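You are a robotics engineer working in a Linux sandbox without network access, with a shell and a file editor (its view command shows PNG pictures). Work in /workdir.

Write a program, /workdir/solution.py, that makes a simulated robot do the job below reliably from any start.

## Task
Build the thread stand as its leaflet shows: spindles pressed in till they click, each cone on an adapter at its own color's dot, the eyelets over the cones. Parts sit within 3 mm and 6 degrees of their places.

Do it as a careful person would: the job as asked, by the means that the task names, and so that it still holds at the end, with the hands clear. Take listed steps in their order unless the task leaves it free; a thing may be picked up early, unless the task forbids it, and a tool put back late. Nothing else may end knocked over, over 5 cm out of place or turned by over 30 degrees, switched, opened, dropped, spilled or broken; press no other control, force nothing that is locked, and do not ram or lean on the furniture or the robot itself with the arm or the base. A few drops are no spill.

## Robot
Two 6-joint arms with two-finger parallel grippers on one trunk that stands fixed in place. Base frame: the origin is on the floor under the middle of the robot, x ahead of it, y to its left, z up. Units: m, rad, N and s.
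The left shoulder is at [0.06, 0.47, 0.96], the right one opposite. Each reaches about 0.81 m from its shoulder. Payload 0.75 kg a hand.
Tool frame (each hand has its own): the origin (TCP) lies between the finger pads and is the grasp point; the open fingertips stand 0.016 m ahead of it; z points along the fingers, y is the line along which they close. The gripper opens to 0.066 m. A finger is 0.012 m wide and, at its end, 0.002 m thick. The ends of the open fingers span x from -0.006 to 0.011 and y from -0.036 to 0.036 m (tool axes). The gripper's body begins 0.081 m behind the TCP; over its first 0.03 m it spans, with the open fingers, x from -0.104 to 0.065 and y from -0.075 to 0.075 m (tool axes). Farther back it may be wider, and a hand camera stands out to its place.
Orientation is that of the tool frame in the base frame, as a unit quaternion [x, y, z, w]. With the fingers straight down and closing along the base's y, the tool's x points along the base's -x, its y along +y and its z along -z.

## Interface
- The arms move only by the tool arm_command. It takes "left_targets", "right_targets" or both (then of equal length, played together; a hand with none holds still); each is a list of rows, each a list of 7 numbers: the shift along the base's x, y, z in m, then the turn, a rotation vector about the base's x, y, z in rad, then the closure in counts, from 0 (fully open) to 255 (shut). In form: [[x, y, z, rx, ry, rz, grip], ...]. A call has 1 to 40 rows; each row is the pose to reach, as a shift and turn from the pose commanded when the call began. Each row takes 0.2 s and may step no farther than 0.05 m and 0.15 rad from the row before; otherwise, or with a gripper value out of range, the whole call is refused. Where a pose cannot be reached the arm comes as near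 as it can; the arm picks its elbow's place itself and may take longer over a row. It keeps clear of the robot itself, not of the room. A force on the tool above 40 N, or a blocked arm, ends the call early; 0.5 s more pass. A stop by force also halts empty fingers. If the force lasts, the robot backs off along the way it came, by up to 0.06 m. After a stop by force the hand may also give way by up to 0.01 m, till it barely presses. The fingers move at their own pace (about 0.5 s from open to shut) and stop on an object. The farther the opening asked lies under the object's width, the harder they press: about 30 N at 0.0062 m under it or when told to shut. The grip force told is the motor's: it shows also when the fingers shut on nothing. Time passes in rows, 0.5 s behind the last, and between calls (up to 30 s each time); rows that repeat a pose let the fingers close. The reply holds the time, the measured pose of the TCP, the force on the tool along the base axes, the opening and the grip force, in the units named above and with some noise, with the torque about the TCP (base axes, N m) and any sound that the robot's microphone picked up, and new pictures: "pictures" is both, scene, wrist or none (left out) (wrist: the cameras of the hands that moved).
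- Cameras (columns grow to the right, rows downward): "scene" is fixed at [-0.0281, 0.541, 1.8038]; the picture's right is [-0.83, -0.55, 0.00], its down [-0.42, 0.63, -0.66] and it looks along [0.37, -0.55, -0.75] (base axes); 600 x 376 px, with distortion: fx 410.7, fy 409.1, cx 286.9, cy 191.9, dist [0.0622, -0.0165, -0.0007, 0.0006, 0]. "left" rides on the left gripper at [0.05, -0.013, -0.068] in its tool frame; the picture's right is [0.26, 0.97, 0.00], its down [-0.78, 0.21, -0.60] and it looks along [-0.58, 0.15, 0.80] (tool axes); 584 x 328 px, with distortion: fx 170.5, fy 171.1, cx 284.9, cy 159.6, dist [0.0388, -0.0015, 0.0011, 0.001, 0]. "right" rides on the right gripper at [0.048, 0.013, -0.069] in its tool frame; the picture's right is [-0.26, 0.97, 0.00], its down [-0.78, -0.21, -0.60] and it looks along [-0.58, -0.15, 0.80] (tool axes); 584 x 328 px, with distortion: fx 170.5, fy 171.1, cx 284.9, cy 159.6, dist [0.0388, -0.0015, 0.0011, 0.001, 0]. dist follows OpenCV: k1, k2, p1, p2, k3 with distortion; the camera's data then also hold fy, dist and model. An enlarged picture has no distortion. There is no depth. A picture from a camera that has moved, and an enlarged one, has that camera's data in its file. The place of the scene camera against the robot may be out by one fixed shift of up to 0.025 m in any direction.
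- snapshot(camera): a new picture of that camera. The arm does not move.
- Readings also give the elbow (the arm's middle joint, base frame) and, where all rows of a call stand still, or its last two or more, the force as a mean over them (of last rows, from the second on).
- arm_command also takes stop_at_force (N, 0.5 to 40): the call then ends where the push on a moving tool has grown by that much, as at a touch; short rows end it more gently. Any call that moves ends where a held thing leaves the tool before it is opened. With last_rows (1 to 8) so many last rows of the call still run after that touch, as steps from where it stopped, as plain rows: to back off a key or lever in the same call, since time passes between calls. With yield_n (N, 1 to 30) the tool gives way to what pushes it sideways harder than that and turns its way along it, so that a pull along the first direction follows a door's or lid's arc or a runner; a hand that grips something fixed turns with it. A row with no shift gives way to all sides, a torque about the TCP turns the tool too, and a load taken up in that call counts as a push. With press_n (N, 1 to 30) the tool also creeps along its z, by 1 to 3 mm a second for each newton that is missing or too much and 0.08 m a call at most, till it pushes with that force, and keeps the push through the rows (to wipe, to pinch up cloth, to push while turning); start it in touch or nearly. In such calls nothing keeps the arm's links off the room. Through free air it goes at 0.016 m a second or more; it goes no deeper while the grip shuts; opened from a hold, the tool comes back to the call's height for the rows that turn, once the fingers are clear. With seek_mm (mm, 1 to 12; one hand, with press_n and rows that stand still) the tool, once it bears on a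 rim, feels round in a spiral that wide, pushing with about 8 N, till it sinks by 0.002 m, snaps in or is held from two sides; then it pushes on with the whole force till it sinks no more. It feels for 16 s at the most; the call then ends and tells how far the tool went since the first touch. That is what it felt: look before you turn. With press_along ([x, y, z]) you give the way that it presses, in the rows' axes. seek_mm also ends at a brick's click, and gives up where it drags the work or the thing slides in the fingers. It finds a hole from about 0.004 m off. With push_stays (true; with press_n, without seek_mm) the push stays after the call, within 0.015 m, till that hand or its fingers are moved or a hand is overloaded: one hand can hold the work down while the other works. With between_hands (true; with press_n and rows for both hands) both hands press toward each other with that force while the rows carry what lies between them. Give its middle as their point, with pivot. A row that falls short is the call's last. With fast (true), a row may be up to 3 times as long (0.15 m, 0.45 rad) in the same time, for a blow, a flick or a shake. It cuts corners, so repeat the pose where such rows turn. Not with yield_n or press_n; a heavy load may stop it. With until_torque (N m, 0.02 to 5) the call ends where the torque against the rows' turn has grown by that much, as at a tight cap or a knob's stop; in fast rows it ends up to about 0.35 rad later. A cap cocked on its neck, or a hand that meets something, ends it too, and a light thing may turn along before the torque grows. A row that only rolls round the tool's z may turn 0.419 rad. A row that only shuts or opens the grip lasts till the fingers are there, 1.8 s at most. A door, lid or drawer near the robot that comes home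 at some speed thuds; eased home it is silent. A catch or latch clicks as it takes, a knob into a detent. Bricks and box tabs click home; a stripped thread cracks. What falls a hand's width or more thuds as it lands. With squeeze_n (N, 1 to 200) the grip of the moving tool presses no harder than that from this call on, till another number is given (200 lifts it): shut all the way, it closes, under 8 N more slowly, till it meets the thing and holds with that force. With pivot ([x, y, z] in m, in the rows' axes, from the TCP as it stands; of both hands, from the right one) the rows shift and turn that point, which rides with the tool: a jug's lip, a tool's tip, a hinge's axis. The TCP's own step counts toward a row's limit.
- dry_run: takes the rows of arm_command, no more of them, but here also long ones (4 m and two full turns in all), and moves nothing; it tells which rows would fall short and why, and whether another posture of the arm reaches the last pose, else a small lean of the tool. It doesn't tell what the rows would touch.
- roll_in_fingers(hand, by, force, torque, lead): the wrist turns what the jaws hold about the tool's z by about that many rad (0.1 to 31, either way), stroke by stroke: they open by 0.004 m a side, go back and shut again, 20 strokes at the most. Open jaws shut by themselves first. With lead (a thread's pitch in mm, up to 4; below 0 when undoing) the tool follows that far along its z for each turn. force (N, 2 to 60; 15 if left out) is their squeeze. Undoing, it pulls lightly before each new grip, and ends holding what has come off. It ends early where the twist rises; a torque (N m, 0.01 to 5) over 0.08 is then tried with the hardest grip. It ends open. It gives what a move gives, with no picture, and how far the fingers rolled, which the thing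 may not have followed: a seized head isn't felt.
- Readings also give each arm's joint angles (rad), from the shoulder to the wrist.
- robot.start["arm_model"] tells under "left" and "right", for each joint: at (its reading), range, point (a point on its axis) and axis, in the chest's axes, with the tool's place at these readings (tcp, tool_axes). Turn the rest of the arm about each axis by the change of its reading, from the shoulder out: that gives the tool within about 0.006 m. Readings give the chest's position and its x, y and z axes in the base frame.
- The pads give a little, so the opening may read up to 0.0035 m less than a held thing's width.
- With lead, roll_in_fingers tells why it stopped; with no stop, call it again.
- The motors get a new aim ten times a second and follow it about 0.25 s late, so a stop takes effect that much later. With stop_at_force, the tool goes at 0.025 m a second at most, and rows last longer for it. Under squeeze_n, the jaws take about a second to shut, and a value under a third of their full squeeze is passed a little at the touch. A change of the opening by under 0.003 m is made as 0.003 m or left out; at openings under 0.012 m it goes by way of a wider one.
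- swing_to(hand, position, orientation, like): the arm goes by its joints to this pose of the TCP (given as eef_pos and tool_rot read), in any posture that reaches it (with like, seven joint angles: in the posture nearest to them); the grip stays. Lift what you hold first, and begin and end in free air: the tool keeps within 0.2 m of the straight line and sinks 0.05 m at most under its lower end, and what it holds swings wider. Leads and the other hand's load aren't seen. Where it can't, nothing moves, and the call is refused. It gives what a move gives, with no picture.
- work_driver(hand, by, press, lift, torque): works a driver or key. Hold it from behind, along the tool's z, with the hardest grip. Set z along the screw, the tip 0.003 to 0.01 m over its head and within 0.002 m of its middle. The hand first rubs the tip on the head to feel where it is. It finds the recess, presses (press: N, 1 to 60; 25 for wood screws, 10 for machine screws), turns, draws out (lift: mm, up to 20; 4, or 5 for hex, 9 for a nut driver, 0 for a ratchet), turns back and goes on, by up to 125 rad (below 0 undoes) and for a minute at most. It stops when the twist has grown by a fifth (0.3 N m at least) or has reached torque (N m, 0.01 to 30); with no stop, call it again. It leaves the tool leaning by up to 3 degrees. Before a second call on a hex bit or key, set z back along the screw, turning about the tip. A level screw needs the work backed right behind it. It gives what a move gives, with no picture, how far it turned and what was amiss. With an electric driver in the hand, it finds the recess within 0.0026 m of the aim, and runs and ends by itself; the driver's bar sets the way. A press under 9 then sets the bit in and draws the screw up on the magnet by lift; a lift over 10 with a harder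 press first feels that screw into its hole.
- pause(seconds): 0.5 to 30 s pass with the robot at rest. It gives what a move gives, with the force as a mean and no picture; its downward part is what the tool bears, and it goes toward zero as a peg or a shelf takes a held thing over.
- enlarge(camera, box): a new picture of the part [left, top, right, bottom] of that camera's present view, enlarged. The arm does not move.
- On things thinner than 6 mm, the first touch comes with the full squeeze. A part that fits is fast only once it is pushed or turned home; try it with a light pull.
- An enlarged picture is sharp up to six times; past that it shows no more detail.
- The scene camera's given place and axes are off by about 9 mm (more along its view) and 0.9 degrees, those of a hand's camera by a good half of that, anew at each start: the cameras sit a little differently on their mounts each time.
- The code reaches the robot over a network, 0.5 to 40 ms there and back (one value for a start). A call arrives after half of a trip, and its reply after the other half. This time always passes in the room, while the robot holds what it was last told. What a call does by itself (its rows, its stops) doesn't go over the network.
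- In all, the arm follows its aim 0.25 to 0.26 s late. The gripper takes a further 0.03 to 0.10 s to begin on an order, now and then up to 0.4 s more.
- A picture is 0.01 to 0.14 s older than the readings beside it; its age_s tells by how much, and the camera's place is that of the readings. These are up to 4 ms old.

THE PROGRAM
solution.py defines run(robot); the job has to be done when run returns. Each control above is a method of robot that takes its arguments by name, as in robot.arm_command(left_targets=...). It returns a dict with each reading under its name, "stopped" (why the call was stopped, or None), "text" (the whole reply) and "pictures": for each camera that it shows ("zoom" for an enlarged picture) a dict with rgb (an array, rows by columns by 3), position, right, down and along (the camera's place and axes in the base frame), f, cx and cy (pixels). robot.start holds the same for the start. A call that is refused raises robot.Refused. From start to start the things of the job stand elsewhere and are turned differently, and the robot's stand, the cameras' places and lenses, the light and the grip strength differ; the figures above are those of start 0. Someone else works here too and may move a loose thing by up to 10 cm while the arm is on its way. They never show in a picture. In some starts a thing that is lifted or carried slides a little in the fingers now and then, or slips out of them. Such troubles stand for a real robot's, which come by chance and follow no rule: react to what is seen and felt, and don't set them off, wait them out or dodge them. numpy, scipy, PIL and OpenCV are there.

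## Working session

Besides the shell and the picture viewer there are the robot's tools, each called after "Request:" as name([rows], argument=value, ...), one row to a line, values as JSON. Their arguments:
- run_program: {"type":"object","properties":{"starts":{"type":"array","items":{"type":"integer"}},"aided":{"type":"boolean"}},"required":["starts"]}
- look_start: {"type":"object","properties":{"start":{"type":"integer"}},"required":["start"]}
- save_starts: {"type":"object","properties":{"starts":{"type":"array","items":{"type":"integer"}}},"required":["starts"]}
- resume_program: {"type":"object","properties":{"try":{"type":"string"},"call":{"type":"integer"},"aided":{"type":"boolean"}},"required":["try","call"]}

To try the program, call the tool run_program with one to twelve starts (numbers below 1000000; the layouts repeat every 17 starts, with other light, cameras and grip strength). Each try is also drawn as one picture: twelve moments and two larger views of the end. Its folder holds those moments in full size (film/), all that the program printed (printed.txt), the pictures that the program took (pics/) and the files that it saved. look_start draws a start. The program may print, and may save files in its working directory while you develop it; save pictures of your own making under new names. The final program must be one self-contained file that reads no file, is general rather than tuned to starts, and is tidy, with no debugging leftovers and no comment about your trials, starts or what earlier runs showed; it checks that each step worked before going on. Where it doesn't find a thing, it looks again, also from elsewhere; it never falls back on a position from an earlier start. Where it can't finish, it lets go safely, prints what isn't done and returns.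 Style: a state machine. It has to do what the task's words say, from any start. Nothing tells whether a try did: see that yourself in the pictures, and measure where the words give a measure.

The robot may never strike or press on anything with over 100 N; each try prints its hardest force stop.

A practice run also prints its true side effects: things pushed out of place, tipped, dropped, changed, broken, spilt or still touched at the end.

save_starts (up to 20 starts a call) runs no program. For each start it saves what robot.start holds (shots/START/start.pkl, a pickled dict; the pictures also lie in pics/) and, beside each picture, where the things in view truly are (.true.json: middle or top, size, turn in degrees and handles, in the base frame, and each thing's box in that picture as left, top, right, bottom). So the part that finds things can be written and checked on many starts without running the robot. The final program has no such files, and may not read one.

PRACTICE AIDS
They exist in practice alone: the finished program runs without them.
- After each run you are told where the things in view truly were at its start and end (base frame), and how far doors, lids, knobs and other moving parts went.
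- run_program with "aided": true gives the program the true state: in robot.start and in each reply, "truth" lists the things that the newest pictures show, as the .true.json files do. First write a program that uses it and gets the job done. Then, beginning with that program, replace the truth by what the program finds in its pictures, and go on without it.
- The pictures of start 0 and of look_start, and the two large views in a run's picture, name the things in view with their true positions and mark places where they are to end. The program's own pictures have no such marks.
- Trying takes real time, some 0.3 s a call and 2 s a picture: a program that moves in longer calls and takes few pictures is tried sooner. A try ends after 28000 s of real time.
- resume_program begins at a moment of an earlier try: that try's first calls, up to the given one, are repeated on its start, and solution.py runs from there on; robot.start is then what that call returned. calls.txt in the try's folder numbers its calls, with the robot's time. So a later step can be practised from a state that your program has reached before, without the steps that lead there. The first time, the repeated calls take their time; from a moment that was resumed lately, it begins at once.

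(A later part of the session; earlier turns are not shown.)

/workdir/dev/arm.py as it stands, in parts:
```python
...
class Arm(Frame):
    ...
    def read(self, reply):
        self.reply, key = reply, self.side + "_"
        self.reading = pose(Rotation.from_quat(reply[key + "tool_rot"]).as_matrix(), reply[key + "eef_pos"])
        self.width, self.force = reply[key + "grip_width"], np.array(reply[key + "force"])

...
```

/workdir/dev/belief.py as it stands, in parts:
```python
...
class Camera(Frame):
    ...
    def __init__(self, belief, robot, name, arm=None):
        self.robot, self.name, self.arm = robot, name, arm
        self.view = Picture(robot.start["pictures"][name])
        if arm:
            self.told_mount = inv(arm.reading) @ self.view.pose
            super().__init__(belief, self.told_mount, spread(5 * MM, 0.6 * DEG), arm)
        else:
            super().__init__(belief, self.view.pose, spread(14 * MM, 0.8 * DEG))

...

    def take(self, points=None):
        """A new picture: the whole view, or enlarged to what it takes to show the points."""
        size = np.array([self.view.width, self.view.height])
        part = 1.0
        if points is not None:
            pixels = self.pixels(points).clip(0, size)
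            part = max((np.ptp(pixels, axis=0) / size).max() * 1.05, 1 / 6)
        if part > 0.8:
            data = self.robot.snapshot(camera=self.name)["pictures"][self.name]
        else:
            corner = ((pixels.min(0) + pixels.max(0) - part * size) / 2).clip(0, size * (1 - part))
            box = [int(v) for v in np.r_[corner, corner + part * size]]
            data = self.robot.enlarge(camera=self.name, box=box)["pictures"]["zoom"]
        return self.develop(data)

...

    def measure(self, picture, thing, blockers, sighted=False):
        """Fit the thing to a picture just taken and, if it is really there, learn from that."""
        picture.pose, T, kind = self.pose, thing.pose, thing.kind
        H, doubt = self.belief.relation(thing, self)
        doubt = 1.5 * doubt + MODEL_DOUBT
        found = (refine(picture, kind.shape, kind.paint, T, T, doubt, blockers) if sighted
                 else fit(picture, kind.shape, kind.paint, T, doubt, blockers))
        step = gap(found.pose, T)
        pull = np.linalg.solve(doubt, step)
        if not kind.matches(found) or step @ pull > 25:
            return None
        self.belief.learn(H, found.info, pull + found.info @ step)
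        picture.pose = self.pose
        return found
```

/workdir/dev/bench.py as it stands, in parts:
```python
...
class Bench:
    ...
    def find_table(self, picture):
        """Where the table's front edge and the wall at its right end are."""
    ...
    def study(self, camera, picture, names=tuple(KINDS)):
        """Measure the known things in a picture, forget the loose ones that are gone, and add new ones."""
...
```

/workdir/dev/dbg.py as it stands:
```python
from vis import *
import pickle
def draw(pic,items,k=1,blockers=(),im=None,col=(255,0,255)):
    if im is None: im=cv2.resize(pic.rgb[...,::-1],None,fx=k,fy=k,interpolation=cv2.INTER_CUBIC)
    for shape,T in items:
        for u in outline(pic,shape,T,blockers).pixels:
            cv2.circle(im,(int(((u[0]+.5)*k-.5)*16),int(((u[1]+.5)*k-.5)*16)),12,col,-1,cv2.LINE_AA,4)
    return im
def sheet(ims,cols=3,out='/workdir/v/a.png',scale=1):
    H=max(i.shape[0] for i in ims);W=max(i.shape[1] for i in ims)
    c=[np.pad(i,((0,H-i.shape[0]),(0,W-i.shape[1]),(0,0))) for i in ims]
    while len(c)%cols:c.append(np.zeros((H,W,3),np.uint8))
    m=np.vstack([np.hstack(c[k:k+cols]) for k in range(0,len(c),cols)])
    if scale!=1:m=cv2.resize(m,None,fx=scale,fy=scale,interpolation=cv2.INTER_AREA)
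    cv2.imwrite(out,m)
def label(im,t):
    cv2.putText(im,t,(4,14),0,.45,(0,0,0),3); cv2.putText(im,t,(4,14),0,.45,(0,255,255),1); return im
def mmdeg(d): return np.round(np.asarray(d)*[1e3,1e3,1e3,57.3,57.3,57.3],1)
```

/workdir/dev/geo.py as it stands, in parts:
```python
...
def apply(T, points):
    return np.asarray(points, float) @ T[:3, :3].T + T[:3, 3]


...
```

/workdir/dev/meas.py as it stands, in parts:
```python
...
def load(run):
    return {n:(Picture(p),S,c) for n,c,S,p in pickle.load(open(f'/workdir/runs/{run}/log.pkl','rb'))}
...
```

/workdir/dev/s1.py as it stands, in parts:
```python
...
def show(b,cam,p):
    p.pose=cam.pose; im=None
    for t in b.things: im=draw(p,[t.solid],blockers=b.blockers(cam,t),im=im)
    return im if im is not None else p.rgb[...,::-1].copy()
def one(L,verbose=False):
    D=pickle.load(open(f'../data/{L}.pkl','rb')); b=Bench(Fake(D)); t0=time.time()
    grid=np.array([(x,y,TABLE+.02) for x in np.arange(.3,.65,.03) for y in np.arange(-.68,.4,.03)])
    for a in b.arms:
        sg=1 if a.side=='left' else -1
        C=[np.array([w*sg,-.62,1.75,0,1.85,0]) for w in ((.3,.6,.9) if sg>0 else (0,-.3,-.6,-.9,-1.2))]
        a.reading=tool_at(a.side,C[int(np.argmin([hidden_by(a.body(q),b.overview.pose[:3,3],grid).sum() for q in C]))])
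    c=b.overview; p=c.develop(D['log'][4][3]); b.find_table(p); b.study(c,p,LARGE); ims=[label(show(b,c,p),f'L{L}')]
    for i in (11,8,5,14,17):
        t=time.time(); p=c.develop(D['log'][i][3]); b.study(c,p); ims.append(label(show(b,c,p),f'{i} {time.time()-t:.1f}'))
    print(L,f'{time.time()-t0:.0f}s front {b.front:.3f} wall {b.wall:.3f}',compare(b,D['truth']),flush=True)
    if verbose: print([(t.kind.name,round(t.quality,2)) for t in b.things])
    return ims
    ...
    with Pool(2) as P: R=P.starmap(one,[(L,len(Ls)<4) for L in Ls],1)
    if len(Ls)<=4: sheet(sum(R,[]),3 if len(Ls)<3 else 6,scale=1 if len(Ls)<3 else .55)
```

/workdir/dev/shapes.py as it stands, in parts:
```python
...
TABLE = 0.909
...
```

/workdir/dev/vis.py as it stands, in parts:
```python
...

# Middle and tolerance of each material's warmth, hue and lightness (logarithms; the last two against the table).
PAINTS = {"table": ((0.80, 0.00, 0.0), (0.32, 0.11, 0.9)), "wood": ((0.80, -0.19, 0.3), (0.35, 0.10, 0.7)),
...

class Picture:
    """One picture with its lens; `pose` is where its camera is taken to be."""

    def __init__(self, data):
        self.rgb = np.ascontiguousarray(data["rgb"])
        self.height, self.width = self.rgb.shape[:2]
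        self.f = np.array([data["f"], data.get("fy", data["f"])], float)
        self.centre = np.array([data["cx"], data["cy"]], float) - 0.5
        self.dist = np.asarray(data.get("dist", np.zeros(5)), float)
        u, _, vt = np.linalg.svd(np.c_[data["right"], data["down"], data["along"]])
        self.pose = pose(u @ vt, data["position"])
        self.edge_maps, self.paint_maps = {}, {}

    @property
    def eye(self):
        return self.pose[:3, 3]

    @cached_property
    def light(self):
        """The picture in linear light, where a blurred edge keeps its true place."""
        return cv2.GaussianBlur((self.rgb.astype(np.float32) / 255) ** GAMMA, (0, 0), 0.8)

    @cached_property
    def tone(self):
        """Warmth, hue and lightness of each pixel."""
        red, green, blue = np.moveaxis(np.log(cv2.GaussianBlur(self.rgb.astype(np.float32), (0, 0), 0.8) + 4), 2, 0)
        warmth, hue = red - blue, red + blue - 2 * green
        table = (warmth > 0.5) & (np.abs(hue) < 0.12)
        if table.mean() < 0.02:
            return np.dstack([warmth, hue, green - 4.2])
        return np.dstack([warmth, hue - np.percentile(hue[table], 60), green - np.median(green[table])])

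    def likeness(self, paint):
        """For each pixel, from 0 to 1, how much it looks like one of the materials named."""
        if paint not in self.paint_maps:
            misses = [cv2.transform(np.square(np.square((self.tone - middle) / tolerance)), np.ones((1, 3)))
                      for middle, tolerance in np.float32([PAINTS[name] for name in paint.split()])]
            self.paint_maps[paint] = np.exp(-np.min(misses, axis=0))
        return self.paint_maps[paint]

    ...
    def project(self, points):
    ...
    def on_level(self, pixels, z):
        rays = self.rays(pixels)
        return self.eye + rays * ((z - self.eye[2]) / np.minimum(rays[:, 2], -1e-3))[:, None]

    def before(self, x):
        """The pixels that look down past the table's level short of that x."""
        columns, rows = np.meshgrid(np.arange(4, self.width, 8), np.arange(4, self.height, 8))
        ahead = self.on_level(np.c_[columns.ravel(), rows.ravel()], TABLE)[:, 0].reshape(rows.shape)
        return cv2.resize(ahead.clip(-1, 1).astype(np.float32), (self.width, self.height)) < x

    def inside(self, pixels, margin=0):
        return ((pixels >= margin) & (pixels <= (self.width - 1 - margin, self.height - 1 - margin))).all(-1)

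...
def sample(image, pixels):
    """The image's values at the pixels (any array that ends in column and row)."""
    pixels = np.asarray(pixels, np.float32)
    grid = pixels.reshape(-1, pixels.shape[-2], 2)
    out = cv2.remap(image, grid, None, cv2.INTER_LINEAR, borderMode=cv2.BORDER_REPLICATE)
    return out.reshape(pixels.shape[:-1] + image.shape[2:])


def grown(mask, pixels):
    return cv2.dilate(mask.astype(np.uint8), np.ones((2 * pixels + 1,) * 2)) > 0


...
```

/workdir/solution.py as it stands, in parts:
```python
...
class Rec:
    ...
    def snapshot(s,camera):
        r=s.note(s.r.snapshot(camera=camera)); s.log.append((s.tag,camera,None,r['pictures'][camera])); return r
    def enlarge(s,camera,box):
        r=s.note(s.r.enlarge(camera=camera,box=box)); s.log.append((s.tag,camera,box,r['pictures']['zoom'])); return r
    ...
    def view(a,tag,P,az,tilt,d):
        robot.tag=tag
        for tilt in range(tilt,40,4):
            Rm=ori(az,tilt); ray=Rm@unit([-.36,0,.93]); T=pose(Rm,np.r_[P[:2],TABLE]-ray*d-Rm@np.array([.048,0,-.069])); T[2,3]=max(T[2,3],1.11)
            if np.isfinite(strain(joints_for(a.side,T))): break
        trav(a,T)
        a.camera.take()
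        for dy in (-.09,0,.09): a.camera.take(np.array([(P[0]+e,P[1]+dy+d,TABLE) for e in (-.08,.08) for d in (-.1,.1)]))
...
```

View /workdir/v/a.png

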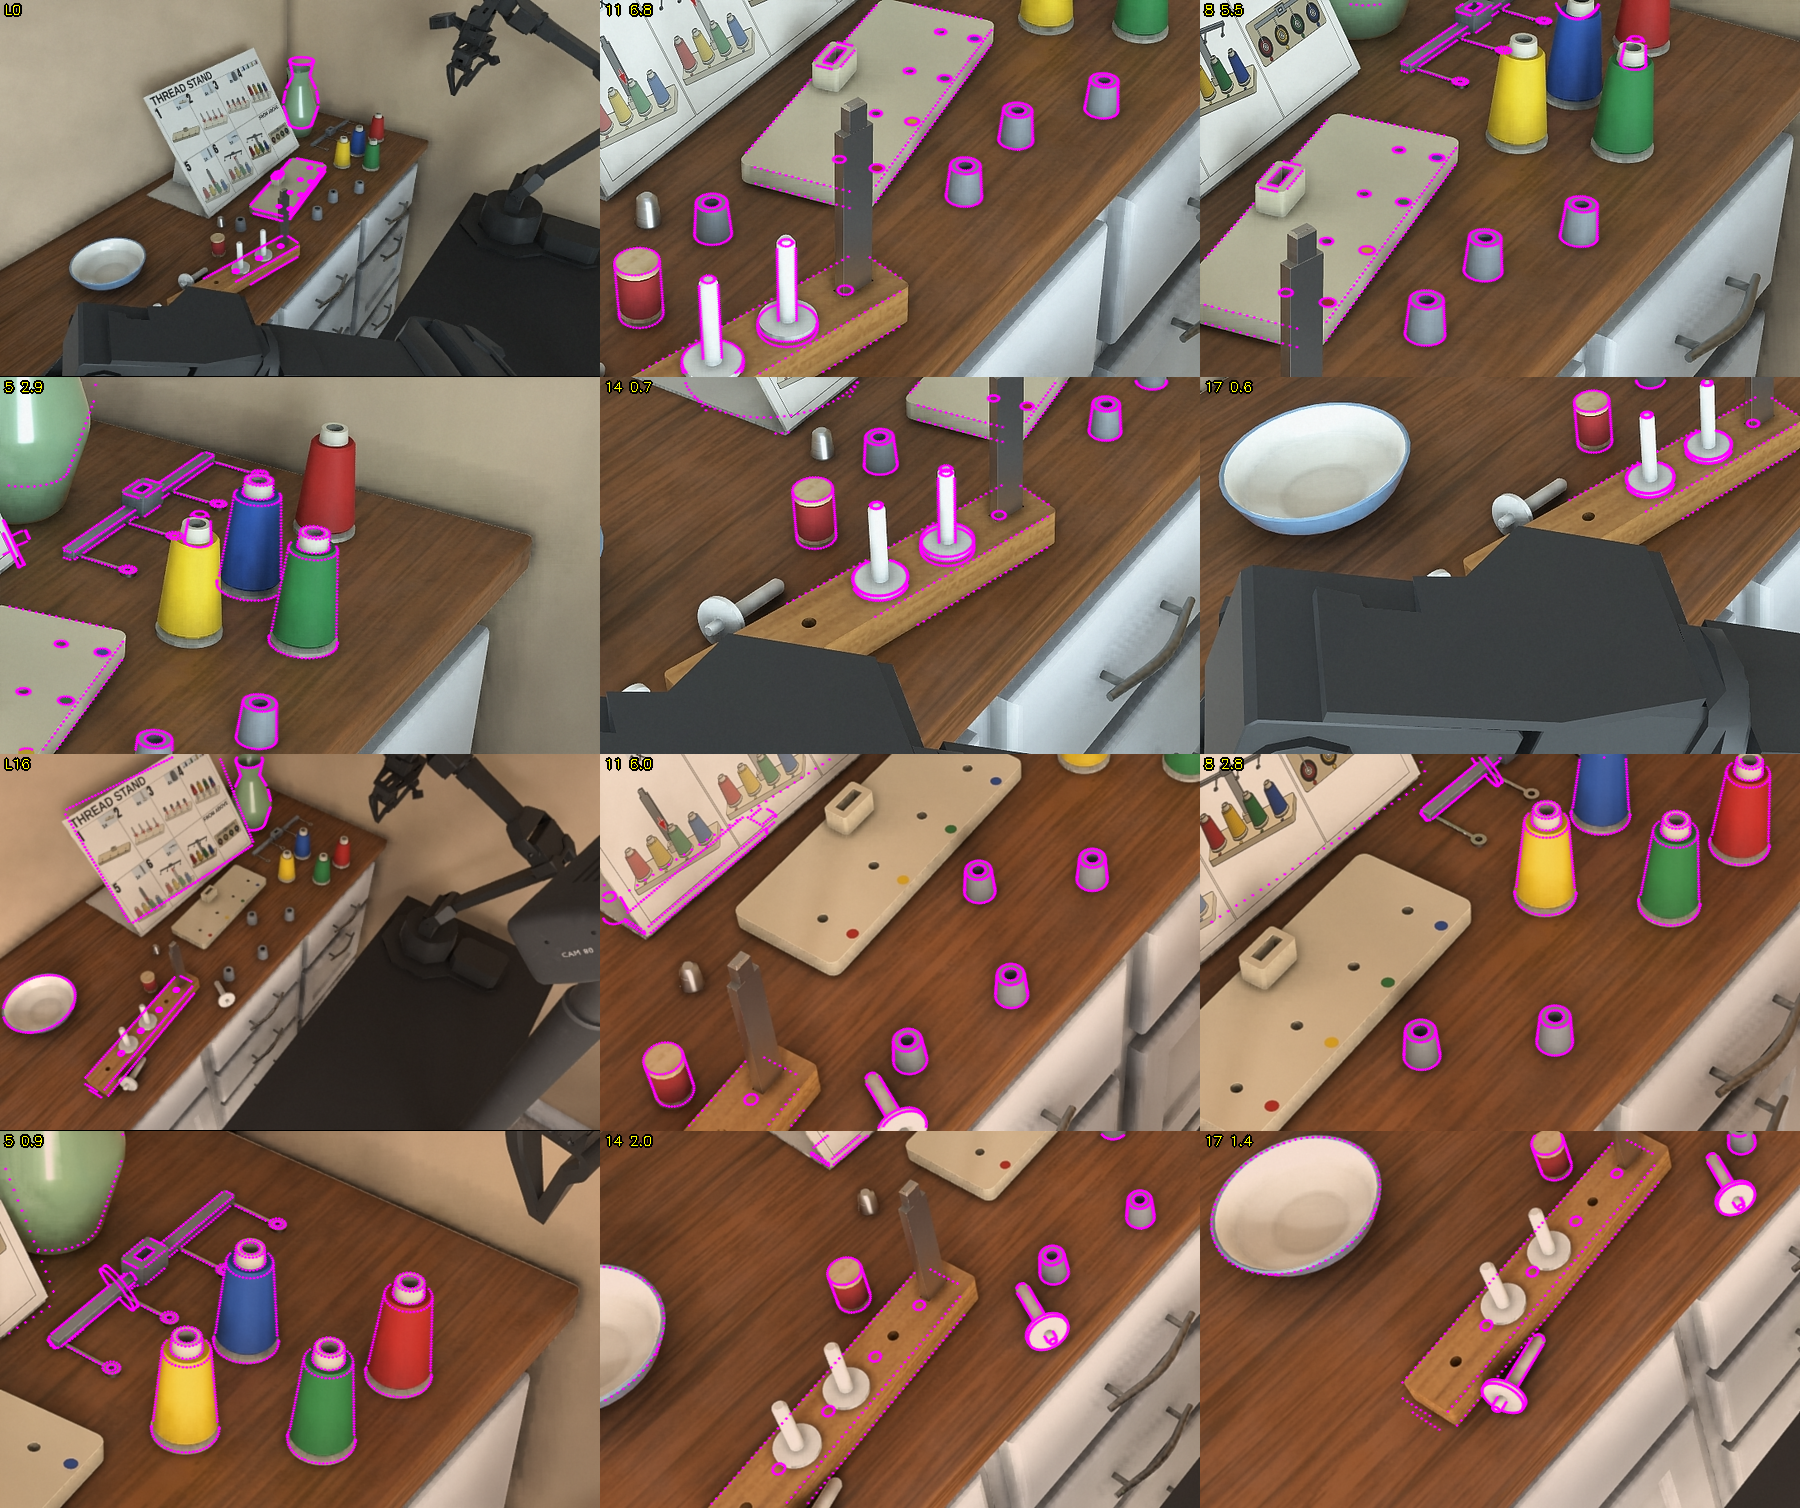

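```bash
cd /workdir/dev; cat c1.py | head -60; python - <<'E'
import pickle
D=pickle.load(open('../data/colours.pkl','rb'))
print(type(D),len(D)); 
print(D[0] if isinstance(D,list) else list(D.items())[0])
E
```

```text
from dbg import *
from arm import *
np.set_printoptions(precision=2,suppress=True,linewidth=200)
class Thing(Frame):
    def __init__(s,b,name,shape,T,cov,parent=None):
        super().__init__(b,T,cov,parent); s.shape=shape; s.name=name
class Fake:
    def __init__(s,D): s.start=D['start']
def truth_things(D):
    out=[]
    for t in D['truth']:
        n=t['name'];c=t['centre'];yaw=(t.get('yaw',0)+90)*DEG
        if n=='thread stand base': out.append(('base',BASE,flat(c[0],c[1],TABLE,yaw)))
        if n=='cone adapter': out.append(('adapter',ADAPTER,flat(c[0],c[1],TABLE)))
        if 'thread cone' in n: out.append((n.split()[0],CONE,flat(c[0],c[1],TABLE)))
        if n=='flat mast':
            T=flat(c[0],c[1],TABLE+.006,yaw); out.append(('mast',MAST,T)); out.append(('rack',RACK,T@shift(*-RACK_SLOT)))
        if n=='thread guide bar': out.append(('bar',BAR,flat(c[0],c[1],TABLE,yaw)@shift(.021)))
        if n=='cone spindle' and t['tilt']==0: out.append(('spindle',SPINDLE,flat(c[0],c[1],TABLE+RACK_TOP)))
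    return sorted(out,key=lambda t:['base','rack','yellow','red','green','blue','adapter','spindle','bar','mast'].index(t[0]))
def mask(pic,shape,T):
    m=np.zeros(pic.rgb.shape[:2],np.uint8)
    for c in shape.corners:
        cv2.fillConvexPoly(m,cv2.convexHull(pic.project(apply(T,c)).round().astype(np.int32)),1)
    return m
if __name__=='__main__':
  rows=[]
  for L in range(17):
    D=pickle.load(open(f'../data/{L}.pkl','rb')); rb=Fake(D)
    B=Belief(); A={s:Arm(B,rb,s) for s in('left','right')}; C={s:A[s].camera for s in A}; C['scene']=Camera(B,rb,'scene')
    th=[Thing(B,n,sh,T,spread([.0005,.0005,.0002],[0,0,.005 if n in('base','rack','mast','bar') else 0])) for n,sh,T in truth_things(D)]
    F={s:Thing(B,'f',fingers(.066),np.eye(4),spread(0,0),A[s]) for s in A}
    order=[11,12,13,8,14,5,6,7,9,10,15,16,17,18,19,0,1,2,3,22,21,23,20]+list(range(24,40))
    for i in order:
        tag,cam,box,data=D['log'][i]; c=C[cam]; p=c.develop(data)
        if tag=='fing': c.measure(p,F[cam],[]); continue
        if cam!='scene': A[cam].loosen(np.diag(OFFSET_DRIFT**2)*.3)
        bl=[] if cam=='scene' else A[cam].body()[:1]
        ok=[]
        for t in th:
            if p.inside(p.project(apply(t.pose,t.shape.vertices))).mean()>.45:
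                if c.measure(p,t,bl+[(o.shape,o.pose) for o in th if o is not t],.62): ok.append(t)
        p.pose=c.pose
        if not ok: continue
        M={t:mask(p,t.shape,t.pose) for t in th}; allm=sum(M.values())+sum(mask(p,*b) for b in bl)
        vv,uu=np.mgrid[:p.height:4,:p.width:4]; W=p.on_level(np.c_[uu.ravel(),vv.ravel()],TABLE)
        tb=(W[:,0]>.36)&(W[:,0]<.6)&(W[:,1]>-.6)&(allm[vv.ravel(),uu.ravel()]==0)
        if tb.sum()<100: continue
        im=cv2.GaussianBlur(p.rgb.astype(np.float32),(0,0),1); tp=im[vv.ravel()[tb],uu.ravel()[tb]]
        rows.append((L,i,cam,'table',np.median(tp,0),tp[::max(1,len(tp)//300)]))
        for t in ok:
            m=cv2.erode(((M[t]>0)&(allm==1)).astype(np.uint8),np.ones((5,5)))>0
            if m.sum()>30: px=im[m]; rows.append((L,i,cam,t.name,np.median(tp,0),px[::max(1,len(px)//300)]))
    print(L,len(rows),A['left'].offset/DEG,A['right'].offset/DEG,flush=True)
  pickle.dump(rows,open('../data/colours.pkl','wb'))
<class 'list'> 2826
(0, 11, 'scene', 'table', array([97.11833, 69.88956, 47.06883], dtype=float32), array([[ 79.6301  ,  60.273968,  39.990772],
       [ 97.96722 ,  70.83717 ,  46.350357],
       [ 75.277214,  53.778023,  40.984848],
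       [ 92.25767 ,  69.03597 ,  47.6535  ],
       [ 77.600266,  57.285347,  38.984676],
       [ 98.005775,  70.705956,  48.69623 ],
       [ 91.113266,  66.32496 ,  43.037136],
       [ 67.88679 ,  50.010666,  35.68141 ],
       [ 91.47799 ,  66.80041 ,  45.258152],
       [ 96.419174,  70.06351 ,  48.744465],
       [ 85.6572  ,  61.79379 ,  41.03899 ],
       [ 95.67423 ,  70.06397 ,  48.735455],
       [ 77.18152 ,  56.668427,  42.307594],
       [ 74.91243 ,  54.880756,  40.080833],
       [ 81.72292 ,  60.47927 ,  39.915924],
       [ 86.127235,  63.84289 ,  42.97079 ],
       [ 85.14506 ,  62.304752,  40.649746],
       [101.76812 ,  74.99972 ,  51.478325],
       [ 87.89146 ,  63.32214 ,  36.979515],
       [ 92.1584  ,  68.409355,  46.706932],
       [104.53289 ,  74.50933 ,  40.248   ],
       [ 84.54283 ,  63.476006,  44.876472],
       [ 92.76076 ,  67.75303 ,  42.802917],
       [ 92.24233 ,  65.97656 ,  41.544704],
       [ 86.71691 ,  79.374466,  63.098972],
       [ 92.50275 ,  66.717026,  43.372658],
       [ 93.82739 ,  66.38204 ,  37.928562],
       [ 88.37059 ,  68.952705,  42.864418],
       [ 76.88792 ,  56.75113 ,  37.64672 ],
       [ 97.090805,  69.45715 ,  37.0296  ],
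       [ 90.22471 ,  68.88204 ,  41.797264],
       [ 93.74215 ,  70.10487 ,  48.03213 ],
       [109.79788 ,  76.507996,  40.520966],
       [ 92.99906 ,  68.72588 ,  43.1849  ],
       [101.28371 ,  74.25842 ,  48.995975],
       [117.87964 ,  83.269905,  48.146263],
       [100.63198 ,  72.81291 ,  47.85852 ],
       [108.233604,  79.908455,  52.02878 ],
       [112.37575 ,  78.63337 ,  45.883076],
       [ 95.42622 ,  68.89701 ,  44.934353],
       [103.98634 ,  76.42372 ,  48.24484 ],
       [ 86.25625 ,  63.118015,  39.78957 ],
       [ 95.684525,  68.69379 ,  39.63355 ],
       [ 95.39365 ,  71.323074,  42.23136 ],
       [ 55.663414,  47.41027 ,  33.9567  ],
       [ 98.08485 ,  69.606636,  38.741394],
       [ 88.71029 ,  70.227425,  52.10964 ],
       [ 97.281006,  71.197   ,  45.38205 ],
       [107.68665 ,  75.31871 ,  44.26688 ],
       [ 92.973236,  67.30774 ,  44.280613],
       [104.71886 ,  75.28576 ,  48.24909 ],
       [111.1261  ,  79.15078 ,  47.61931 ],
       [ 88.67872 ,  68.332275,  50.47283 ],
       [103.68015 ,  75.781006,  50.54559 ],
       [109.91632 ,  78.12715 ,  47.65301 ],
       [ 89.32841 ,  66.63912 ,  39.939304],
       [ 74.49552 ,  55.322403,  37.66771 ],
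       [105.38291 ,  75.5957  ,  46.831257],
       [ 99.09755 ,  73.12354 ,  45.243565],
       [ 91.177925,  65.37522 ,  43.39378 ],
       [111.79479 ,  80.89013 ,  51.83546 ],
       [105.06998 ,  75.7194  ,  47.321472],
       [ 94.02567 ,  66.806564,  42.85346 ],
       [109.73218 ,  79.73381 ,  53.352154],
       [101.50373 ,  73.20103 ,  46.2182  ],
       [ 96.48507 ,  70.26365 ,  45.064945],
       [ 83.16707 ,  62.377216,  42.13602 ],
       [ 78.154144,  57.942688,  39.486862],
       [115.79283 ,  82.41841 ,  52.346413],
       [105.05577 ,  76.50723 ,  47.62022 ],
       [ 97.628876,  69.50178 ,  45.24449 ],
       [ 91.544716,  67.95372 ,  47.39879 ],
       [ 93.95351 ,  67.953964,  44.829388],
       [107.847404,  78.55159 ,  53.016613],
       [107.08804 ,  77.96151 ,  51.053658],
       [ 86.46455 ,  63.121624,  41.804764],
       [ 80.19858 ,  60.69191 ,  44.584774],
       [ 93.874664,  69.00102 ,  47.730686],
       [ 96.60552 ,  69.865204,  44.703922],
       [ 87.948044,  65.55696 ,  45.806408],
       [ 94.99317 ,  69.8637  ,  46.83553 ],
       [ 99.35951 ,  71.32469 ,  46.027367],
       [ 98.04499 ,  71.83303 ,  47.534206],
       [100.910706,  73.71332 ,  49.350147],
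       [ 96.44095 ,  70.55328 ,  48.61612 ],
       [ 86.60052 ,  63.92561 ,  45.173103],
       [103.553566,  75.02284 ,  49.219624],
       [100.689285,  73.99521 ,  51.60378 ],
       [ 65.019424,  47.438377,  32.487774],
       [ 83.07212 ,  60.051052,  40.522427],
       [101.26666 ,  73.375656,  50.922874],
       [ 88.69723 ,  65.26018 ,  44.759995],
       [ 93.69618 ,  68.7865  ,  47.79902 ],
       [102.65247 ,  74.53608 ,  51.87675 ],
       [ 98.961555,  72.43341 ,  48.561832],
       [ 94.10292 ,  69.41663 ,  48.530357],
       [ 98.6891  ,  72.252495,  49.709457],
       [100.24159 ,  72.08561 ,  47.61066 ],
       [ 71.283424,  58.1534  ,  48.01694 ],
       [103.31376 ,  74.59449 ,  50.902447],
       [ 78.400635,  58.92796 ,  41.34437 ],
       [107.83301 ,  75.75737 ,  49.711834],
       [ 96.63691 ,  70.99234 ,  47.99523 ],
       [ 93.42264 ,  69.14404 ,  48.590073],
       [103.89339 ,  81.03429 ,  60.850704],
       [104.40606 ,  76.13111 ,  53.37721 ],
       [ 94.94117 ,  69.15998 ,  47.329865],
       [ 91.167496,  64.645294,  41.700665],
       [107.53449 ,  77.69387 ,  53.679775],
       [ 91.87141 ,  66.92679 ,  46.352367],
       [ 99.63475 ,  70.55045 ,  46.04061 ],
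       [106.54259 ,  77.941635,  54.07482 ],
       [ 96.50052 ,  70.84917 ,  50.291546],
       [ 95.354095,  69.86579 ,  46.68779 ],
       [106.87663 ,  75.93851 ,  51.94915 ],
       [112.545944,  80.95026 ,  56.141235],
       [ 54.94034 ,  41.813545,  29.159267],
       [ 95.851036,  68.41898 ,  45.89809 ],
       [105.052895,  76.53908 ,  52.503452],
       [ 92.53546 ,  69.08324 ,  49.150032],
       [ 98.46218 ,  69.13175 ,  45.103256],
       [102.962685,  74.57467 ,  50.320446],
       [ 83.133316,  63.360962,  46.556164],
       [ 98.0102  ,  69.54397 ,  45.454166],
       [ 97.621704,  70.47072 ,  48.00708 ],
       [ 94.95815 ,  71.03111 ,  50.467793],
       [ 67.72296 ,  63.25617 ,  51.89244 ],
       [ 93.63668 ,  66.73105 ,  44.694344],
       [106.805   ,  75.993935,  49.58919 ],
       [ 85.73439 ,  63.341373,  44.83815 ],
       [ 77.08194 ,  56.845055,  37.96746 ],
       [105.14893 ,  74.930336,  52.118614],
       [113.18879 ,  79.62047 ,  52.881233],
       [ 89.88407 ,  69.4814  ,  53.17736 ],
       [ 78.83174 ,  74.79162 ,  63.201492],
       [ 73.3687  ,  53.425   ,  36.01721 ],
       [102.42318 ,  72.40321 ,  46.859737],
       [ 93.45931 ,  80.42609 ,  68.750916],
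       [ 41.811382,  32.496113,  22.11244 ],
       [102.06268 ,  73.92257 ,  49.79722 ],
       [112.24369 ,  78.59752 ,  51.21601 ],
       [ 89.421   ,  66.4791  ,  47.67307 ],
       [ 65.45329 ,  48.992233,  34.4142  ],
       [119.03689 ,  83.598366,  54.505707],
       [ 98.03367 ,  69.61697 ,  45.470776],
       [ 90.22452 ,  66.040184,  46.421795],
       [ 85.87523 ,  63.516853,  44.351387],
       [119.865074, 116.31516 , 101.622986],
       [106.366   ,  76.45514 ,  52.103302],
       [110.676094,  76.56463 ,  49.022873],
       [ 90.36926 ,  66.94831 ,  47.448166],
       [ 86.89257 ,  63.20115 ,  44.259876],
       [101.24629 ,  73.81594 ,  49.489372],
       [ 82.82955 ,  61.39879 ,  44.42055 ],
       [107.64951 ,  74.93127 ,  48.331333],
       [ 89.969086,  66.280396,  47.587723],
       [ 85.89344 ,  63.160583,  43.706375],
       [102.65984 ,  74.23223 ,  49.074795],
       [106.667694,  75.139915,  50.99211 ],
       [108.98966 ,  76.20749 ,  49.25311 ],
       [ 83.10667 ,  61.728935,  44.726402],
       [ 84.756645,  61.884666,  43.06669 ],
       [ 97.661095,  70.40825 ,  47.714676],
       [111.59921 ,  77.74072 ,  50.14432 ],
       [106.42742 ,  76.342804,  51.17046 ],
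       [ 63.188663,  52.824974,  44.548748],
       [ 87.57188 ,  63.479805,  43.635414],
       [ 89.28625 ,  65.072685,  45.119728],
       [110.36722 ,  77.53512 ,  48.914898],
       [112.81657 ,  81.27345 ,  55.72703 ],
       [208.35165 , 215.81378 , 217.05695 ],
       [ 89.61443 ,  65.554375,  45.840034],
       [ 90.67643 ,  65.00656 ,  43.92323 ],
       [114.05248 ,  79.455795,  50.837246],
       [107.637276,  78.227905,  55.38862 ],
       [ 65.22059 ,  53.993126,  44.62564 ],
       [ 89.62132 ,  65.70534 ,  46.765007],
       [ 90.56671 ,  64.697624,  43.09581 ],
       [112.564606,  78.47717 ,  49.14087 ],
       [104.71453 ,  77.582886,  55.861835],
       [ 93.238174,  67.987274,  48.884464],
       [ 68.06338 ,  57.675724,  47.979145],
       [101.606155,  72.1527  ,  49.299713],
       [107.52179 ,  75.66387 ,  48.79786 ],
       [110.4997  ,  80.506165,  56.659863],
       [ 93.17601 ,  67.13547 ,  47.281967],
       [ 86.372086,  64.07295 ,  46.31769 ],
       [102.13076 ,  73.41502 ,  50.56517 ],
       [107.086655,  75.61971 ,  50.207973],
       [115.109985,  82.70277 ,  58.054874],
       [ 97.12159 ,  70.41729 ,  49.35946 ],
       [ 92.81723 ,  67.80753 ,  48.043354],
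       [112.536476,  95.94244 ,  81.05435 ],
       [105.156494,  75.10986 ,  50.99209 ],
       [114.602554,  81.92338 ,  55.638523],
       [ 92.354416,  67.67697 ,  48.93287 ],
       [ 93.168495,  67.29315 ,  47.635048],
       [ 95.86032 ,  69.1609  ,  47.760994],
       [102.81448 ,  72.57573 ,  47.514618],
       [107.80334 ,  75.08717 ,  48.182983],
       [119.93347 ,  85.6035  ,  58.518833],
       [ 93.37127 ,  67.15389 ,  46.676167],
       [ 78.38012 ,  57.38825 ,  40.982677],
       [ 93.92844 ,  65.99288 ,  44.88981 ],
       [108.70519 ,  77.048096,  50.4668  ],
       [111.738174,  81.64778 ,  57.348442],
       [179.76357 , 163.44289 , 128.7401  ],
       [ 93.65152 ,  67.500435,  46.792328],
       [ 92.17253 ,  66.791306,  46.74604 ],
       [107.34697 ,  75.786415,  49.12101 ],
       [102.96921 ,  73.15082 ,  48.808853],
       [ 89.39366 ,  65.06719 ,  45.63523 ],
       [ 95.43831 ,  68.4091  ,  47.84009 ],
       [ 96.954506,  68.987114,  48.714043],
       [ 88.62649 ,  62.667564,  40.566082],
       [120.62498 ,  83.821396,  53.59103 ],
       [106.587234,  77.688835,  54.64315 ],
       [103.45761 ,  72.498886,  49.778904],
       [ 98.71432 ,  69.58558 ,  47.79711 ],
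       [ 97.02353 ,  67.922966,  44.827938],
       [107.920425,  75.89624 ,  49.281464],
       [117.589775,  83.8123  ,  58.00014 ],
       [172.84435 , 155.68549 , 118.760864],
       [ 94.05184 ,  66.1164  ,  45.2196  ],
       [102.57205 ,  73.59821 ,  52.153248],
       [108.52179 ,  77.12757 ,  51.412186],
       [109.69857 ,  78.02331 ,  52.279076],
       [181.05832 , 165.12311 , 131.3137  ],
       [ 86.38005 ,  62.352444,  43.762306],
       [ 88.42447 ,  64.994545,  46.950424],
       [107.07363 ,  76.597916,  51.153885],
       [119.04314 ,  83.70545 ,  55.67821 ],
       [172.03381 , 155.26091 , 118.254326],
       [ 96.07949 ,  67.489044,  46.12252 ],
       [130.14752 , 121.25401 , 112.347694],
       [105.36717 ,  74.26682 ,  47.875996],
       [103.714294,  75.209755,  52.91645 ],
       [ 92.68233 ,  65.73947 ,  44.919174],
       [100.69518 ,  71.83954 ,  49.85577 ],
       [115.18522 ,  81.151276,  54.08264 ],
       [107.18373 ,  76.83828 ,  51.724117],
       [102.613525,  53.16934 ,  43.41068 ],
       [ 98.97083 ,  69.44102 ,  48.41751 ],
       [108.075386,  77.45862 ,  51.517124],
       [100.84461 ,  72.32304 ,  51.191666],
       [ 92.55123 ,  66.79799 ,  46.82634 ],
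       [ 94.35584 ,  67.69071 ,  47.285126],
       [114.001205,  82.15079 ,  54.706   ],
       [179.02211 ,  66.051834,  69.62974 ],
       [ 93.2817  ,  66.90819 ,  47.056267],
       [101.073524,  72.78451 ,  50.58865 ],
       [ 90.40034 ,  66.523705,  48.362534],
       [ 92.393196,  66.378746,  46.36646 ],
       [ 95.03184 ,  67.43436 ,  47.10004 ],
       [115.18356 ,  82.76117 ,  56.950985],
       [151.85172 ,  55.821297,  58.4301  ],
       [ 87.96131 ,  63.78    ,  45.733738],
       [108.945366,  78.69391 ,  54.540916],
       [143.72556 ,  52.91104 ,  54.76965 ],
       [ 86.6812  ,  64.5937  ,  49.145607],
       [103.98325 ,  74.4775  ,  51.65956 ],
       [ 97.37716 ,  41.04887 ,  37.999924],
       [ 84.12959 ,  61.521477,  44.228046],
       [101.04491 ,  73.560585,  50.83323 ],
       [ 77.44031 ,  55.680813,  39.45155 ],
       [ 85.124664,  61.91094 ,  44.718918],
       [101.998726,  73.844925,  50.316845],
       [102.58789 ,  40.559113,  40.014782],
       [ 83.23932 ,  61.519142,  45.392994],
       [103.326416,  74.562325,  51.424625],
       [102.21969 ,  39.66562 ,  41.313457],
       [ 79.30721 ,  56.564762,  40.866028],
       [ 84.2831  ,  61.532955,  44.546165],
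       [ 86.2012  ,  60.27262 ,  41.87779 ],
       [101.03458 ,  72.21927 ,  48.57409 ],
       [ 54.26092 ,  37.618763,  23.700079],
       [ 95.064575,  66.88635 ,  43.857296],
       [ 63.938713,  49.274677,  34.043045],
       [ 82.07159 ,  56.09053 ,  33.67836 ],
       [ 78.670784,  54.54019 ,  36.749813],
       [ 79.944   ,  56.93159 ,  41.67803 ],
       [ 96.74631 ,  68.826   ,  48.627056],
       [ 84.30921 ,  57.335197,  38.12965 ],
       [102.20165 ,  71.0967  ,  45.81602 ],
       [ 88.07329 ,  58.010593,  37.204857],
       [ 95.86518 ,  66.0105  ,  43.136684],
       [ 91.27261 ,  61.305428,  40.58709 ],
       [ 89.57144 ,  61.182465,  38.344448],
       [ 94.45035 ,  64.98234 ,  44.077282],
       [ 63.89159 ,  44.585884,  29.726389],
       [ 92.93737 ,  65.443245,  45.142426],
       [ 84.65607 ,  60.35458 ,  36.36536 ],
       [ 86.88633 ,  60.953316,  41.59971 ],
       [ 65.13184 ,  44.43559 ,  26.206825],
       [102.15285 ,  70.284836,  44.118233],
       [ 67.35948 ,  44.99149 ,  25.906235],
       [100.49108 ,  69.380646,  44.16445 ],
       [ 85.98324 ,  57.25121 ,  34.711754],
       [125.89492 , 125.51192 , 118.005005],
       [ 95.677795,  63.314045,  35.76017 ],
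       [ 76.58897 ,  53.61202 ,  36.460903],
       [ 94.77709 ,  61.664234,  35.80287 ],
       [ 83.353836,  57.46814 ,  39.553165],
       [ 96.60992 ,  64.44664 ,  38.77433 ]], dtype=float32))
```

```bash
cd /workdir/dev; python - <<'E'
import pickle, numpy as np, cv2
from collections import defaultdict
np.set_printoptions(precision=2,suppress=True,linewidth=200)
D=pickle.load(open('../data/colours.pkl','rb'))
def tone(p):
    r,g,b=np.moveaxis(np.log(p+4),-1,0); return np.stack([r-b,r+b-2*g,g],-1)
S={L:pickle.load(open(f'../data/{L}.pkl','rb'))['log'] for L in range(17)}
def white(rgb):
    t=tone(cv2.GaussianBlur(rgb.astype(np.float32),(0,0),.8)).reshape(-1,3)
    mn=rgb.min(-1).ravel(); ok=(mn>=np.percentile(mn,97))&(rgb.max(-1).ravel()<252)
    return np.median(t[ok],0) if ok.sum()>20 else np.full(3,np.nan)
for cam,idx in (('scene',4),('right',20),('left',32)):
    print(cam); R=[]
    for L in range(17):
        row=[]
        for n in ('table','base','rack','adapter','spindle','mast'):
            v=[np.median(tone(r[5]),0) for r in D if r[0]==L and r[2]==cam and r[3]==n]
            row.append(np.median(v,0) if v else np.full(3,np.nan))
        row.append(white(S[L][idx][3]['rgb'])); R.append(row)
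    R=np.array(R)
    if cam=='scene': print(np.c_[R[:,:,0],R[:,:,1]])
    for k in (0,1):
        print(' raw',np.nanmean(R[:,:,k],0),np.nanstd(R[:,:,k],0))
        print(' -table',np.nanmean(R[:,:,k]-R[:,:1,k],0),np.nanstd(R[:,:,k]-R[:,:1,k],0))
        print(' -white',np.nanmean(R[:,:,k]-R[:,-1:,k],0),np.nanstd(R[:,:,k]-R[:,-1:,k],0))
E
```

```text
scene
[[ 0.66  0.15  0.72 -0.16 -0.02  0.04 -0.04 -0.06 -0.14 -0.2  -0.04 -0.02 -0.02 -0.06]
 [ 0.71  0.2   0.71 -0.05   nan  0.04 -0.03 -0.02 -0.12 -0.12 -0.01   nan -0.01 -0.02]
 [ 0.82  0.27  0.84 -0.05  0.    0.23  0.06 -0.01 -0.09 -0.15  0.02 -0.    0.05 -0.01]
 [ 0.74  0.21  0.79 -0.1  -0.01  0.22  0.04 -0.03 -0.11 -0.16 -0.01 -0.03  0.04 -0.04]
 [ 0.81  0.27  0.85 -0.04  0.    0.34  0.   -0.03 -0.11 -0.19 -0.01 -0.    0.03 -0.01]
 [ 0.74  0.26  0.79 -0.06   nan  0.45  0.   -0.02 -0.12 -0.14 -0.01   nan  0.03 -0.03]
 [ 0.74  0.24  0.82 -0.09   nan  0.29  0.04 -0.04 -0.13 -0.2  -0.03   nan  0.02 -0.05]
 [ 0.77  0.25  0.71 -0.02   nan  0.06  0.    0.   -0.1  -0.1   0.02   nan -0.    0.01]
 [ 0.75  0.22  0.8  -0.09   nan  0.31 -0.04 -0.02 -0.1  -0.14  0.     nan  0.04  0.  ]
 [ 0.71  0.18  0.7  -0.16   nan   nan -0.1  -0.03 -0.12 -0.15 -0.02   nan   nan -0.03]
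 [ 0.76  0.22  0.78 -0.08  0.02  0.13  0.02  0.01 -0.08 -0.15  0.02 -0.    0.06 -0.01]
 [ 0.69  0.17  0.77 -0.16   nan  0.1  -0.06 -0.04 -0.12 -0.2  -0.02   nan  0.03 -0.03]
 [ 0.86  0.34  0.89  0.03  0.13  0.61  0.04 -0.02 -0.11 -0.15  0.01 -0.01  0.01 -0.01]
 [ 0.78  0.22  0.77 -0.11   nan  0.25  0.01 -0.   -0.08 -0.13  0.01   nan  0.03 -0.  ]
 [ 0.71  0.21  0.78 -0.11 -0.    0.26  0.02 -0.04 -0.12 -0.19 -0.03  0.    0.02 -0.05]
 [ 0.64  0.11  0.66 -0.21   nan  0.01 -0.12 -0.02 -0.1  -0.13 -0.     nan  0.03 -0.02]
 [ 1.    0.42  0.98  0.12  0.18  0.44  0.23 -0.01 -0.08 -0.15  0.02  0.02  0.08 -0.01]]
 raw [ 0.76  0.23  0.79 -0.08  0.04  0.24  0.01] [0.08 0.07 0.07 0.08 0.07 0.17 0.07]
 -table [ 0.   -0.53  0.03 -0.84 -0.76 -0.52 -0.75] [0.   0.02 0.04 0.03 0.05 0.12 0.04]
 -white [ 0.75  0.23  0.78 -0.08 -0.01  0.23  0.  ] [0.04 0.04 0.04 0.04 0.05 0.14 0.  ]
 raw [-0.02 -0.11 -0.16 -0.   -0.    0.03 -0.02] [0.02 0.02 0.03 0.02 0.02 0.02 0.02]
 -table [ 0.   -0.09 -0.13  0.02  0.02  0.05  0.  ] [0.   0.01 0.02 0.01 0.02 0.02 0.01]
 -white [-0.   -0.09 -0.13  0.02  0.02  0.05  0.  ] [0.01 0.01 0.02 0.01 0.02 0.02 0.  ]
right
 raw [ 0.71  0.24  0.71 -0.    0.06  0.16  0.04] [0.06 0.06 0.08 0.06 0.   0.08 0.05]
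 -table [ 0.   -0.47 -0.01 -0.72 -0.56 -0.55 -0.67] [0.   0.02 0.07 0.02 0.   0.03 0.02]
 -white [ 0.67  0.2   0.66 -0.05  0.09  0.12  0.  ] [0.02 0.02 0.06 0.02 0.   0.04 0.  ]
 raw [-0.   -0.11 -0.1  -0.01 -0.05 -0.   -0.03] [0.02 0.02 0.03 0.02 0.   0.03 0.01]
 -table [ 0.   -0.11 -0.1  -0.01 -0.04  0.01 -0.03] [0.   0.01 0.03 0.   0.   0.02 0.01]
 -white [ 0.03 -0.08 -0.07  0.02 -0.02  0.04  0.  ] [0.01 0.01 0.03 0.01 0.   0.02 0.  ]
left
 raw [ 0.74  0.27  0.81 -0.04  0.08  0.38  0.03] [0.07 0.06 0.07 0.08 0.05 0.15 0.05]
 -table [ 0.   -0.47  0.07 -0.79 -0.68 -0.36 -0.71] [0.   0.02 0.03 0.05 0.03 0.11 0.03]
 -white [ 0.71  0.24  0.78 -0.07  0.05  0.36  0.  ] [0.03 0.03 0.03 0.05 0.03 0.11 0.  ]
 raw [ 0.01 -0.11 -0.14  0.   -0.02  0.04 -0.  ] [0.03 0.03 0.03 0.03 0.03 0.03 0.03]
 -table [ 0.   -0.11 -0.15 -0.01 -0.03  0.03 -0.01] [0.   0.01 0.01 0.01 0.01 0.02 0.01]
 -white [ 0.01 -0.1  -0.13  0.   -0.02  0.04  0.  ] [0.01 0.01 0.02 0.01 0.01 0.02 0.  ]
```

```bash
cd /workdir/dev; python - <<'E'
s=open('vis.py').read()
a=s.index('# Middle and tolerance'); b=s.index('class Picture')
s=s[:a]+'''# Middle and tolerance of each material's warmth, hue and lightness (logarithms), against the table's.
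PAINTS = {"table": ((0.00, 0.00, 0.0), (0.26, 0.10, 0.9)), "wood": ((0.03, -0.17, 0.35), (0.28, 0.09, 0.65)),
          "beige": ((-0.50, -0.10, 0.8), (0.16, 0.07, 0.6)), "grey": ((-0.77, 0.01, 0.3), (0.28, 0.10, 0.62)),
          "white": ((-0.70, 0.00, 1.0), (0.29, 0.09, 1.05)), "steel": ((-0.55, 0.04, 0.2), (0.40, 0.11, 1.3)),
          "tan": ((-0.34, -0.09, 0.8), (0.20, 0.10, 0.55)), "black": ((-0.75, 0.00, -0.6), (0.35, 0.20, 1.0)),
          "mint": ((-0.70, -0.45, 0.5), (0.35, 0.28, 1.0)),
          "red": ((0.45, 1.00, -0.2), (0.60, 0.55, 1.2)), "yellow": ((0.65, -1.10, 0.7), (0.70, 0.60, 1.2)),
          "green": ((-0.95, -1.25, 0.4), (0.45, 0.55, 1.2)), "blue": ((-1.75, 0.16, 0.1), (0.55, 0.35, 1.2))}


'''+s[b:]
a=s.index('    @cached_property\n    def tone'); b=s.index('    def likeness')
s=s[:a]+'''    @cached_property
    def tone(self):
        """Warmth, hue and lightness of each pixel."""
        red, green, blue = np.moveaxis(np.log(cv2.GaussianBlur(self.rgb.astype(np.float32), (0, 0), 0.8) + 4), 2, 0)
        return np.dstack([red - blue, red + blue - 2 * green, green])

    def table_tone(self):
        """The tone of the table's top, if enough of it shows."""
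        tone, (x, y) = self.tone[::4, ::4], self.footprint(4)
        bare = (x > 0.3) & (x < 0.7) & (np.abs(y) < 0.6) & (tone[..., 0] > 0.5) & (np.abs(tone[..., 1]) < 0.1)
        return np.median(tone[bare], axis=0) if bare.mean() > 0.03 else None

'''+s[b:]
s=s.replace('''np.square((self.tone - middle) / tolerance)''','''np.square((self.tone - (middle + self.cast)) / tolerance)''')
s=s.replace('''        self.edge_maps, self.paint_maps = {}, {}
''','''        self.cast = np.float32([0.75, 0.0, 4.2])
        self.edge_maps, self.paint_maps = {}, {}
''')
a=s.index('    def before'); b=s.index('    def inside')
s=s[:a]+'''    def footprint(self, step):
        """Where the ray of every so-manieth pixel meets the table's level: its x and its y."""
        rows, columns = np.mgrid[:self.height:step, :self.width:step]
        return self.on_level(np.c_[columns.ravel(), rows.ravel()], TABLE).T[:2].reshape(2, *rows.shape)

    def before(self, x):
        """The pixels that look down past the table's level short of that x."""
        return cv2.resize(self.footprint(4)[0].clip(-1, 1).astype(np.float32), (self.width, self.height)) < x

'''+s[b:]
s=s.replace('''def grown(mask''','''def mosaic(whole, parts):
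    """The data of one large picture, stitched from a whole view and enlarged parts of it."""
    whole, tiles, f = Picture(whole), [Picture(part) for part in parts], min(part["f"] for part in parts)
    low = np.min([-tile.centre / tile.f for tile in tiles], axis=0)
    high = np.max([((tile.width, tile.height) - tile.centre) / tile.f for tile in tiles], axis=0)
    x, y = np.meshgrid(*(np.arange(a, b, 1 / f) for a, b in zip(low, high)))
    points = apply(whole.pose, np.dstack([x, y, np.ones_like(x)]))
    ground = sample(whole.rgb.astype(np.float32), whole.project(points))
    total, weight = ground * 1e-3, 1e-3
    for tile in tiles:
        pixels = tile.project(points)
        share = np.minimum(pixels, (tile.width - 1, tile.height - 1) - pixels).min(2, keepdims=True).clip(0, 30)
        part, within = sample(tile.rgb.astype(np.float32), pixels), share[..., 0] > 0
        total = total + share * part * np.median((ground[within] + 1) / (part[within] + 1), axis=0)
        weight = weight + share
    return dict(parts[0], rgb=(total / weight).clip(0, 255).round().astype(np.uint8), f=f, fy=f,
                cx=0.5 - low[0] * f, cy=0.5 - low[1] * f)


def grown(mask''')
open('vis.py','w').write(s)

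s=open('belief.py').read()
a=s.index('    def take(self'); b=s.index('    def measure')
s=s[:a]+'''    def shoot(self, points=None):
        """The data of a new picture: the whole view, or enlarged to what it takes to show the points."""
        size = np.array([self.view.width, self.view.height])
        part = 1.0
        if points is not None:
            pixels = self.pixels(points).clip(0, size)
            part = max((np.ptp(pixels, axis=0) / size).max() * 1.05, 1 / 6)
        if part > 0.8:
            return self.robot.snapshot(camera=self.name)["pictures"][self.name]
        corner = ((pixels.min(0) + pixels.max(0) - part * size) / 2).clip(0, size * (1 - part))
        box = [int(v) for v in np.r_[corner, corner + part * size]]
        return self.robot.enlarge(camera=self.name, box=box)["pictures"]["zoom"]

    def develop(self, data):
        """The picture, with the camera's estimated pose and its colour cast."""
        picture = Picture(data)
        if self.arm:
            self.arm.reading = picture.pose @ inv(self.told_mount)
        picture.pose = self.pose
        table = picture.table_tone()
        if table is not None:
            self.casts.append(table)
        if self.casts:
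            picture.cast[:2] = np.median(self.casts, axis=0)[:2]
        picture.cast[2] = picture.cast[2] if table is None else table[2]
        return picture

    def take(self, points=None):
        return self.develop(self.shoot(points))

'''+s[b:]
s=s.replace("self.robot, self.name, self.arm = robot, name, arm","self.robot, self.name, self.arm, self.casts = robot, name, arm, []")
open('belief.py','w').write(s)

s=open('s1.py').read()
a=s.index('    c=b.overview'); b=s.index('    print(L,f')
s=s[:a]+'''    c=b.overview; p=c.develop(D['log'][4][3]); b.find_table(p)
    p=c.develop(mosaic(D['log'][4][3],[D['log'][i][3] for i in (11,8,5,14,17)])); b.study(c,p); ims=[label(show(b,c,p),f'L{L}')]
'''+s[b:]
s=s.replace("sheet(sum(R,[]),3 if len(Ls)<3 else 6,scale=1 if len(Ls)<3 else .55)","sheet(sum(R,[]),2,scale=.8)").replace("(t.kind.name,round(t.quality,2))","f'{t.kind.name} {t.quality:.2f}'")
open('s1.py','w').write(s)
E
timeout 550 python s1.py 0 16 5 7| cut -c1-700
```

```text
0 9s front 0.341 wall -0.673 off [ 5. -9.] worst 3 MISS red cone[0.484, -0.613]; MISS yellow cone[0.495, -0.42]; MISS green cone[0.424, -0.451]; MISS blue cone[0.491, -0.503]; MISS mast[0.414, -0.01]; MISS spindle[0.481, 0.269]; MISS spindle[0.511, 0.154]; MISS spindle[0.441, 0.099]; MISS spindle[0.427, 0.042]; MISS vase[0.7, -0.52]; MISS leaflet[0.732, -0.228]; short dish; short thimble
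16 11s front 0.322 wall -0.692 off 0.0 worst 13 MISS base[0.512, -0.216]; MISS mast[0.417, 0.023]; MISS spindle[0.401, 0.192]; MISS spindle[0.407, 0.135]; MISS leaflet[0.694, -0.24]; MISS vase[0.65, -0.52]
5 10s front 0.395 wall -0.683 off [ 9. 19.] worst 4 MISS mast[0.51, 0.058]; MISS spindle[0.478, 0.225]; MISS leaflet[0.784, -0.186]; MISS thimble[0.64, 0.03]; FALSE thimble [ 0.56 -0.03] q0.44
7 10s front 0.354 wall -0.677 off 0.0 worst 20 MISS base[0.534, -0.19]; MISS mast[0.412, 0.06]; MISS bar[0.586, -0.445]; MISS spindle[0.43, 0.229]; MISS thimble[0.59, 0.03]; MISS leaflet[0.744, -0.19]; MISS vase[0.7, -0.47]; FALSE bar [ 0.63 -0.46] q0.39
```

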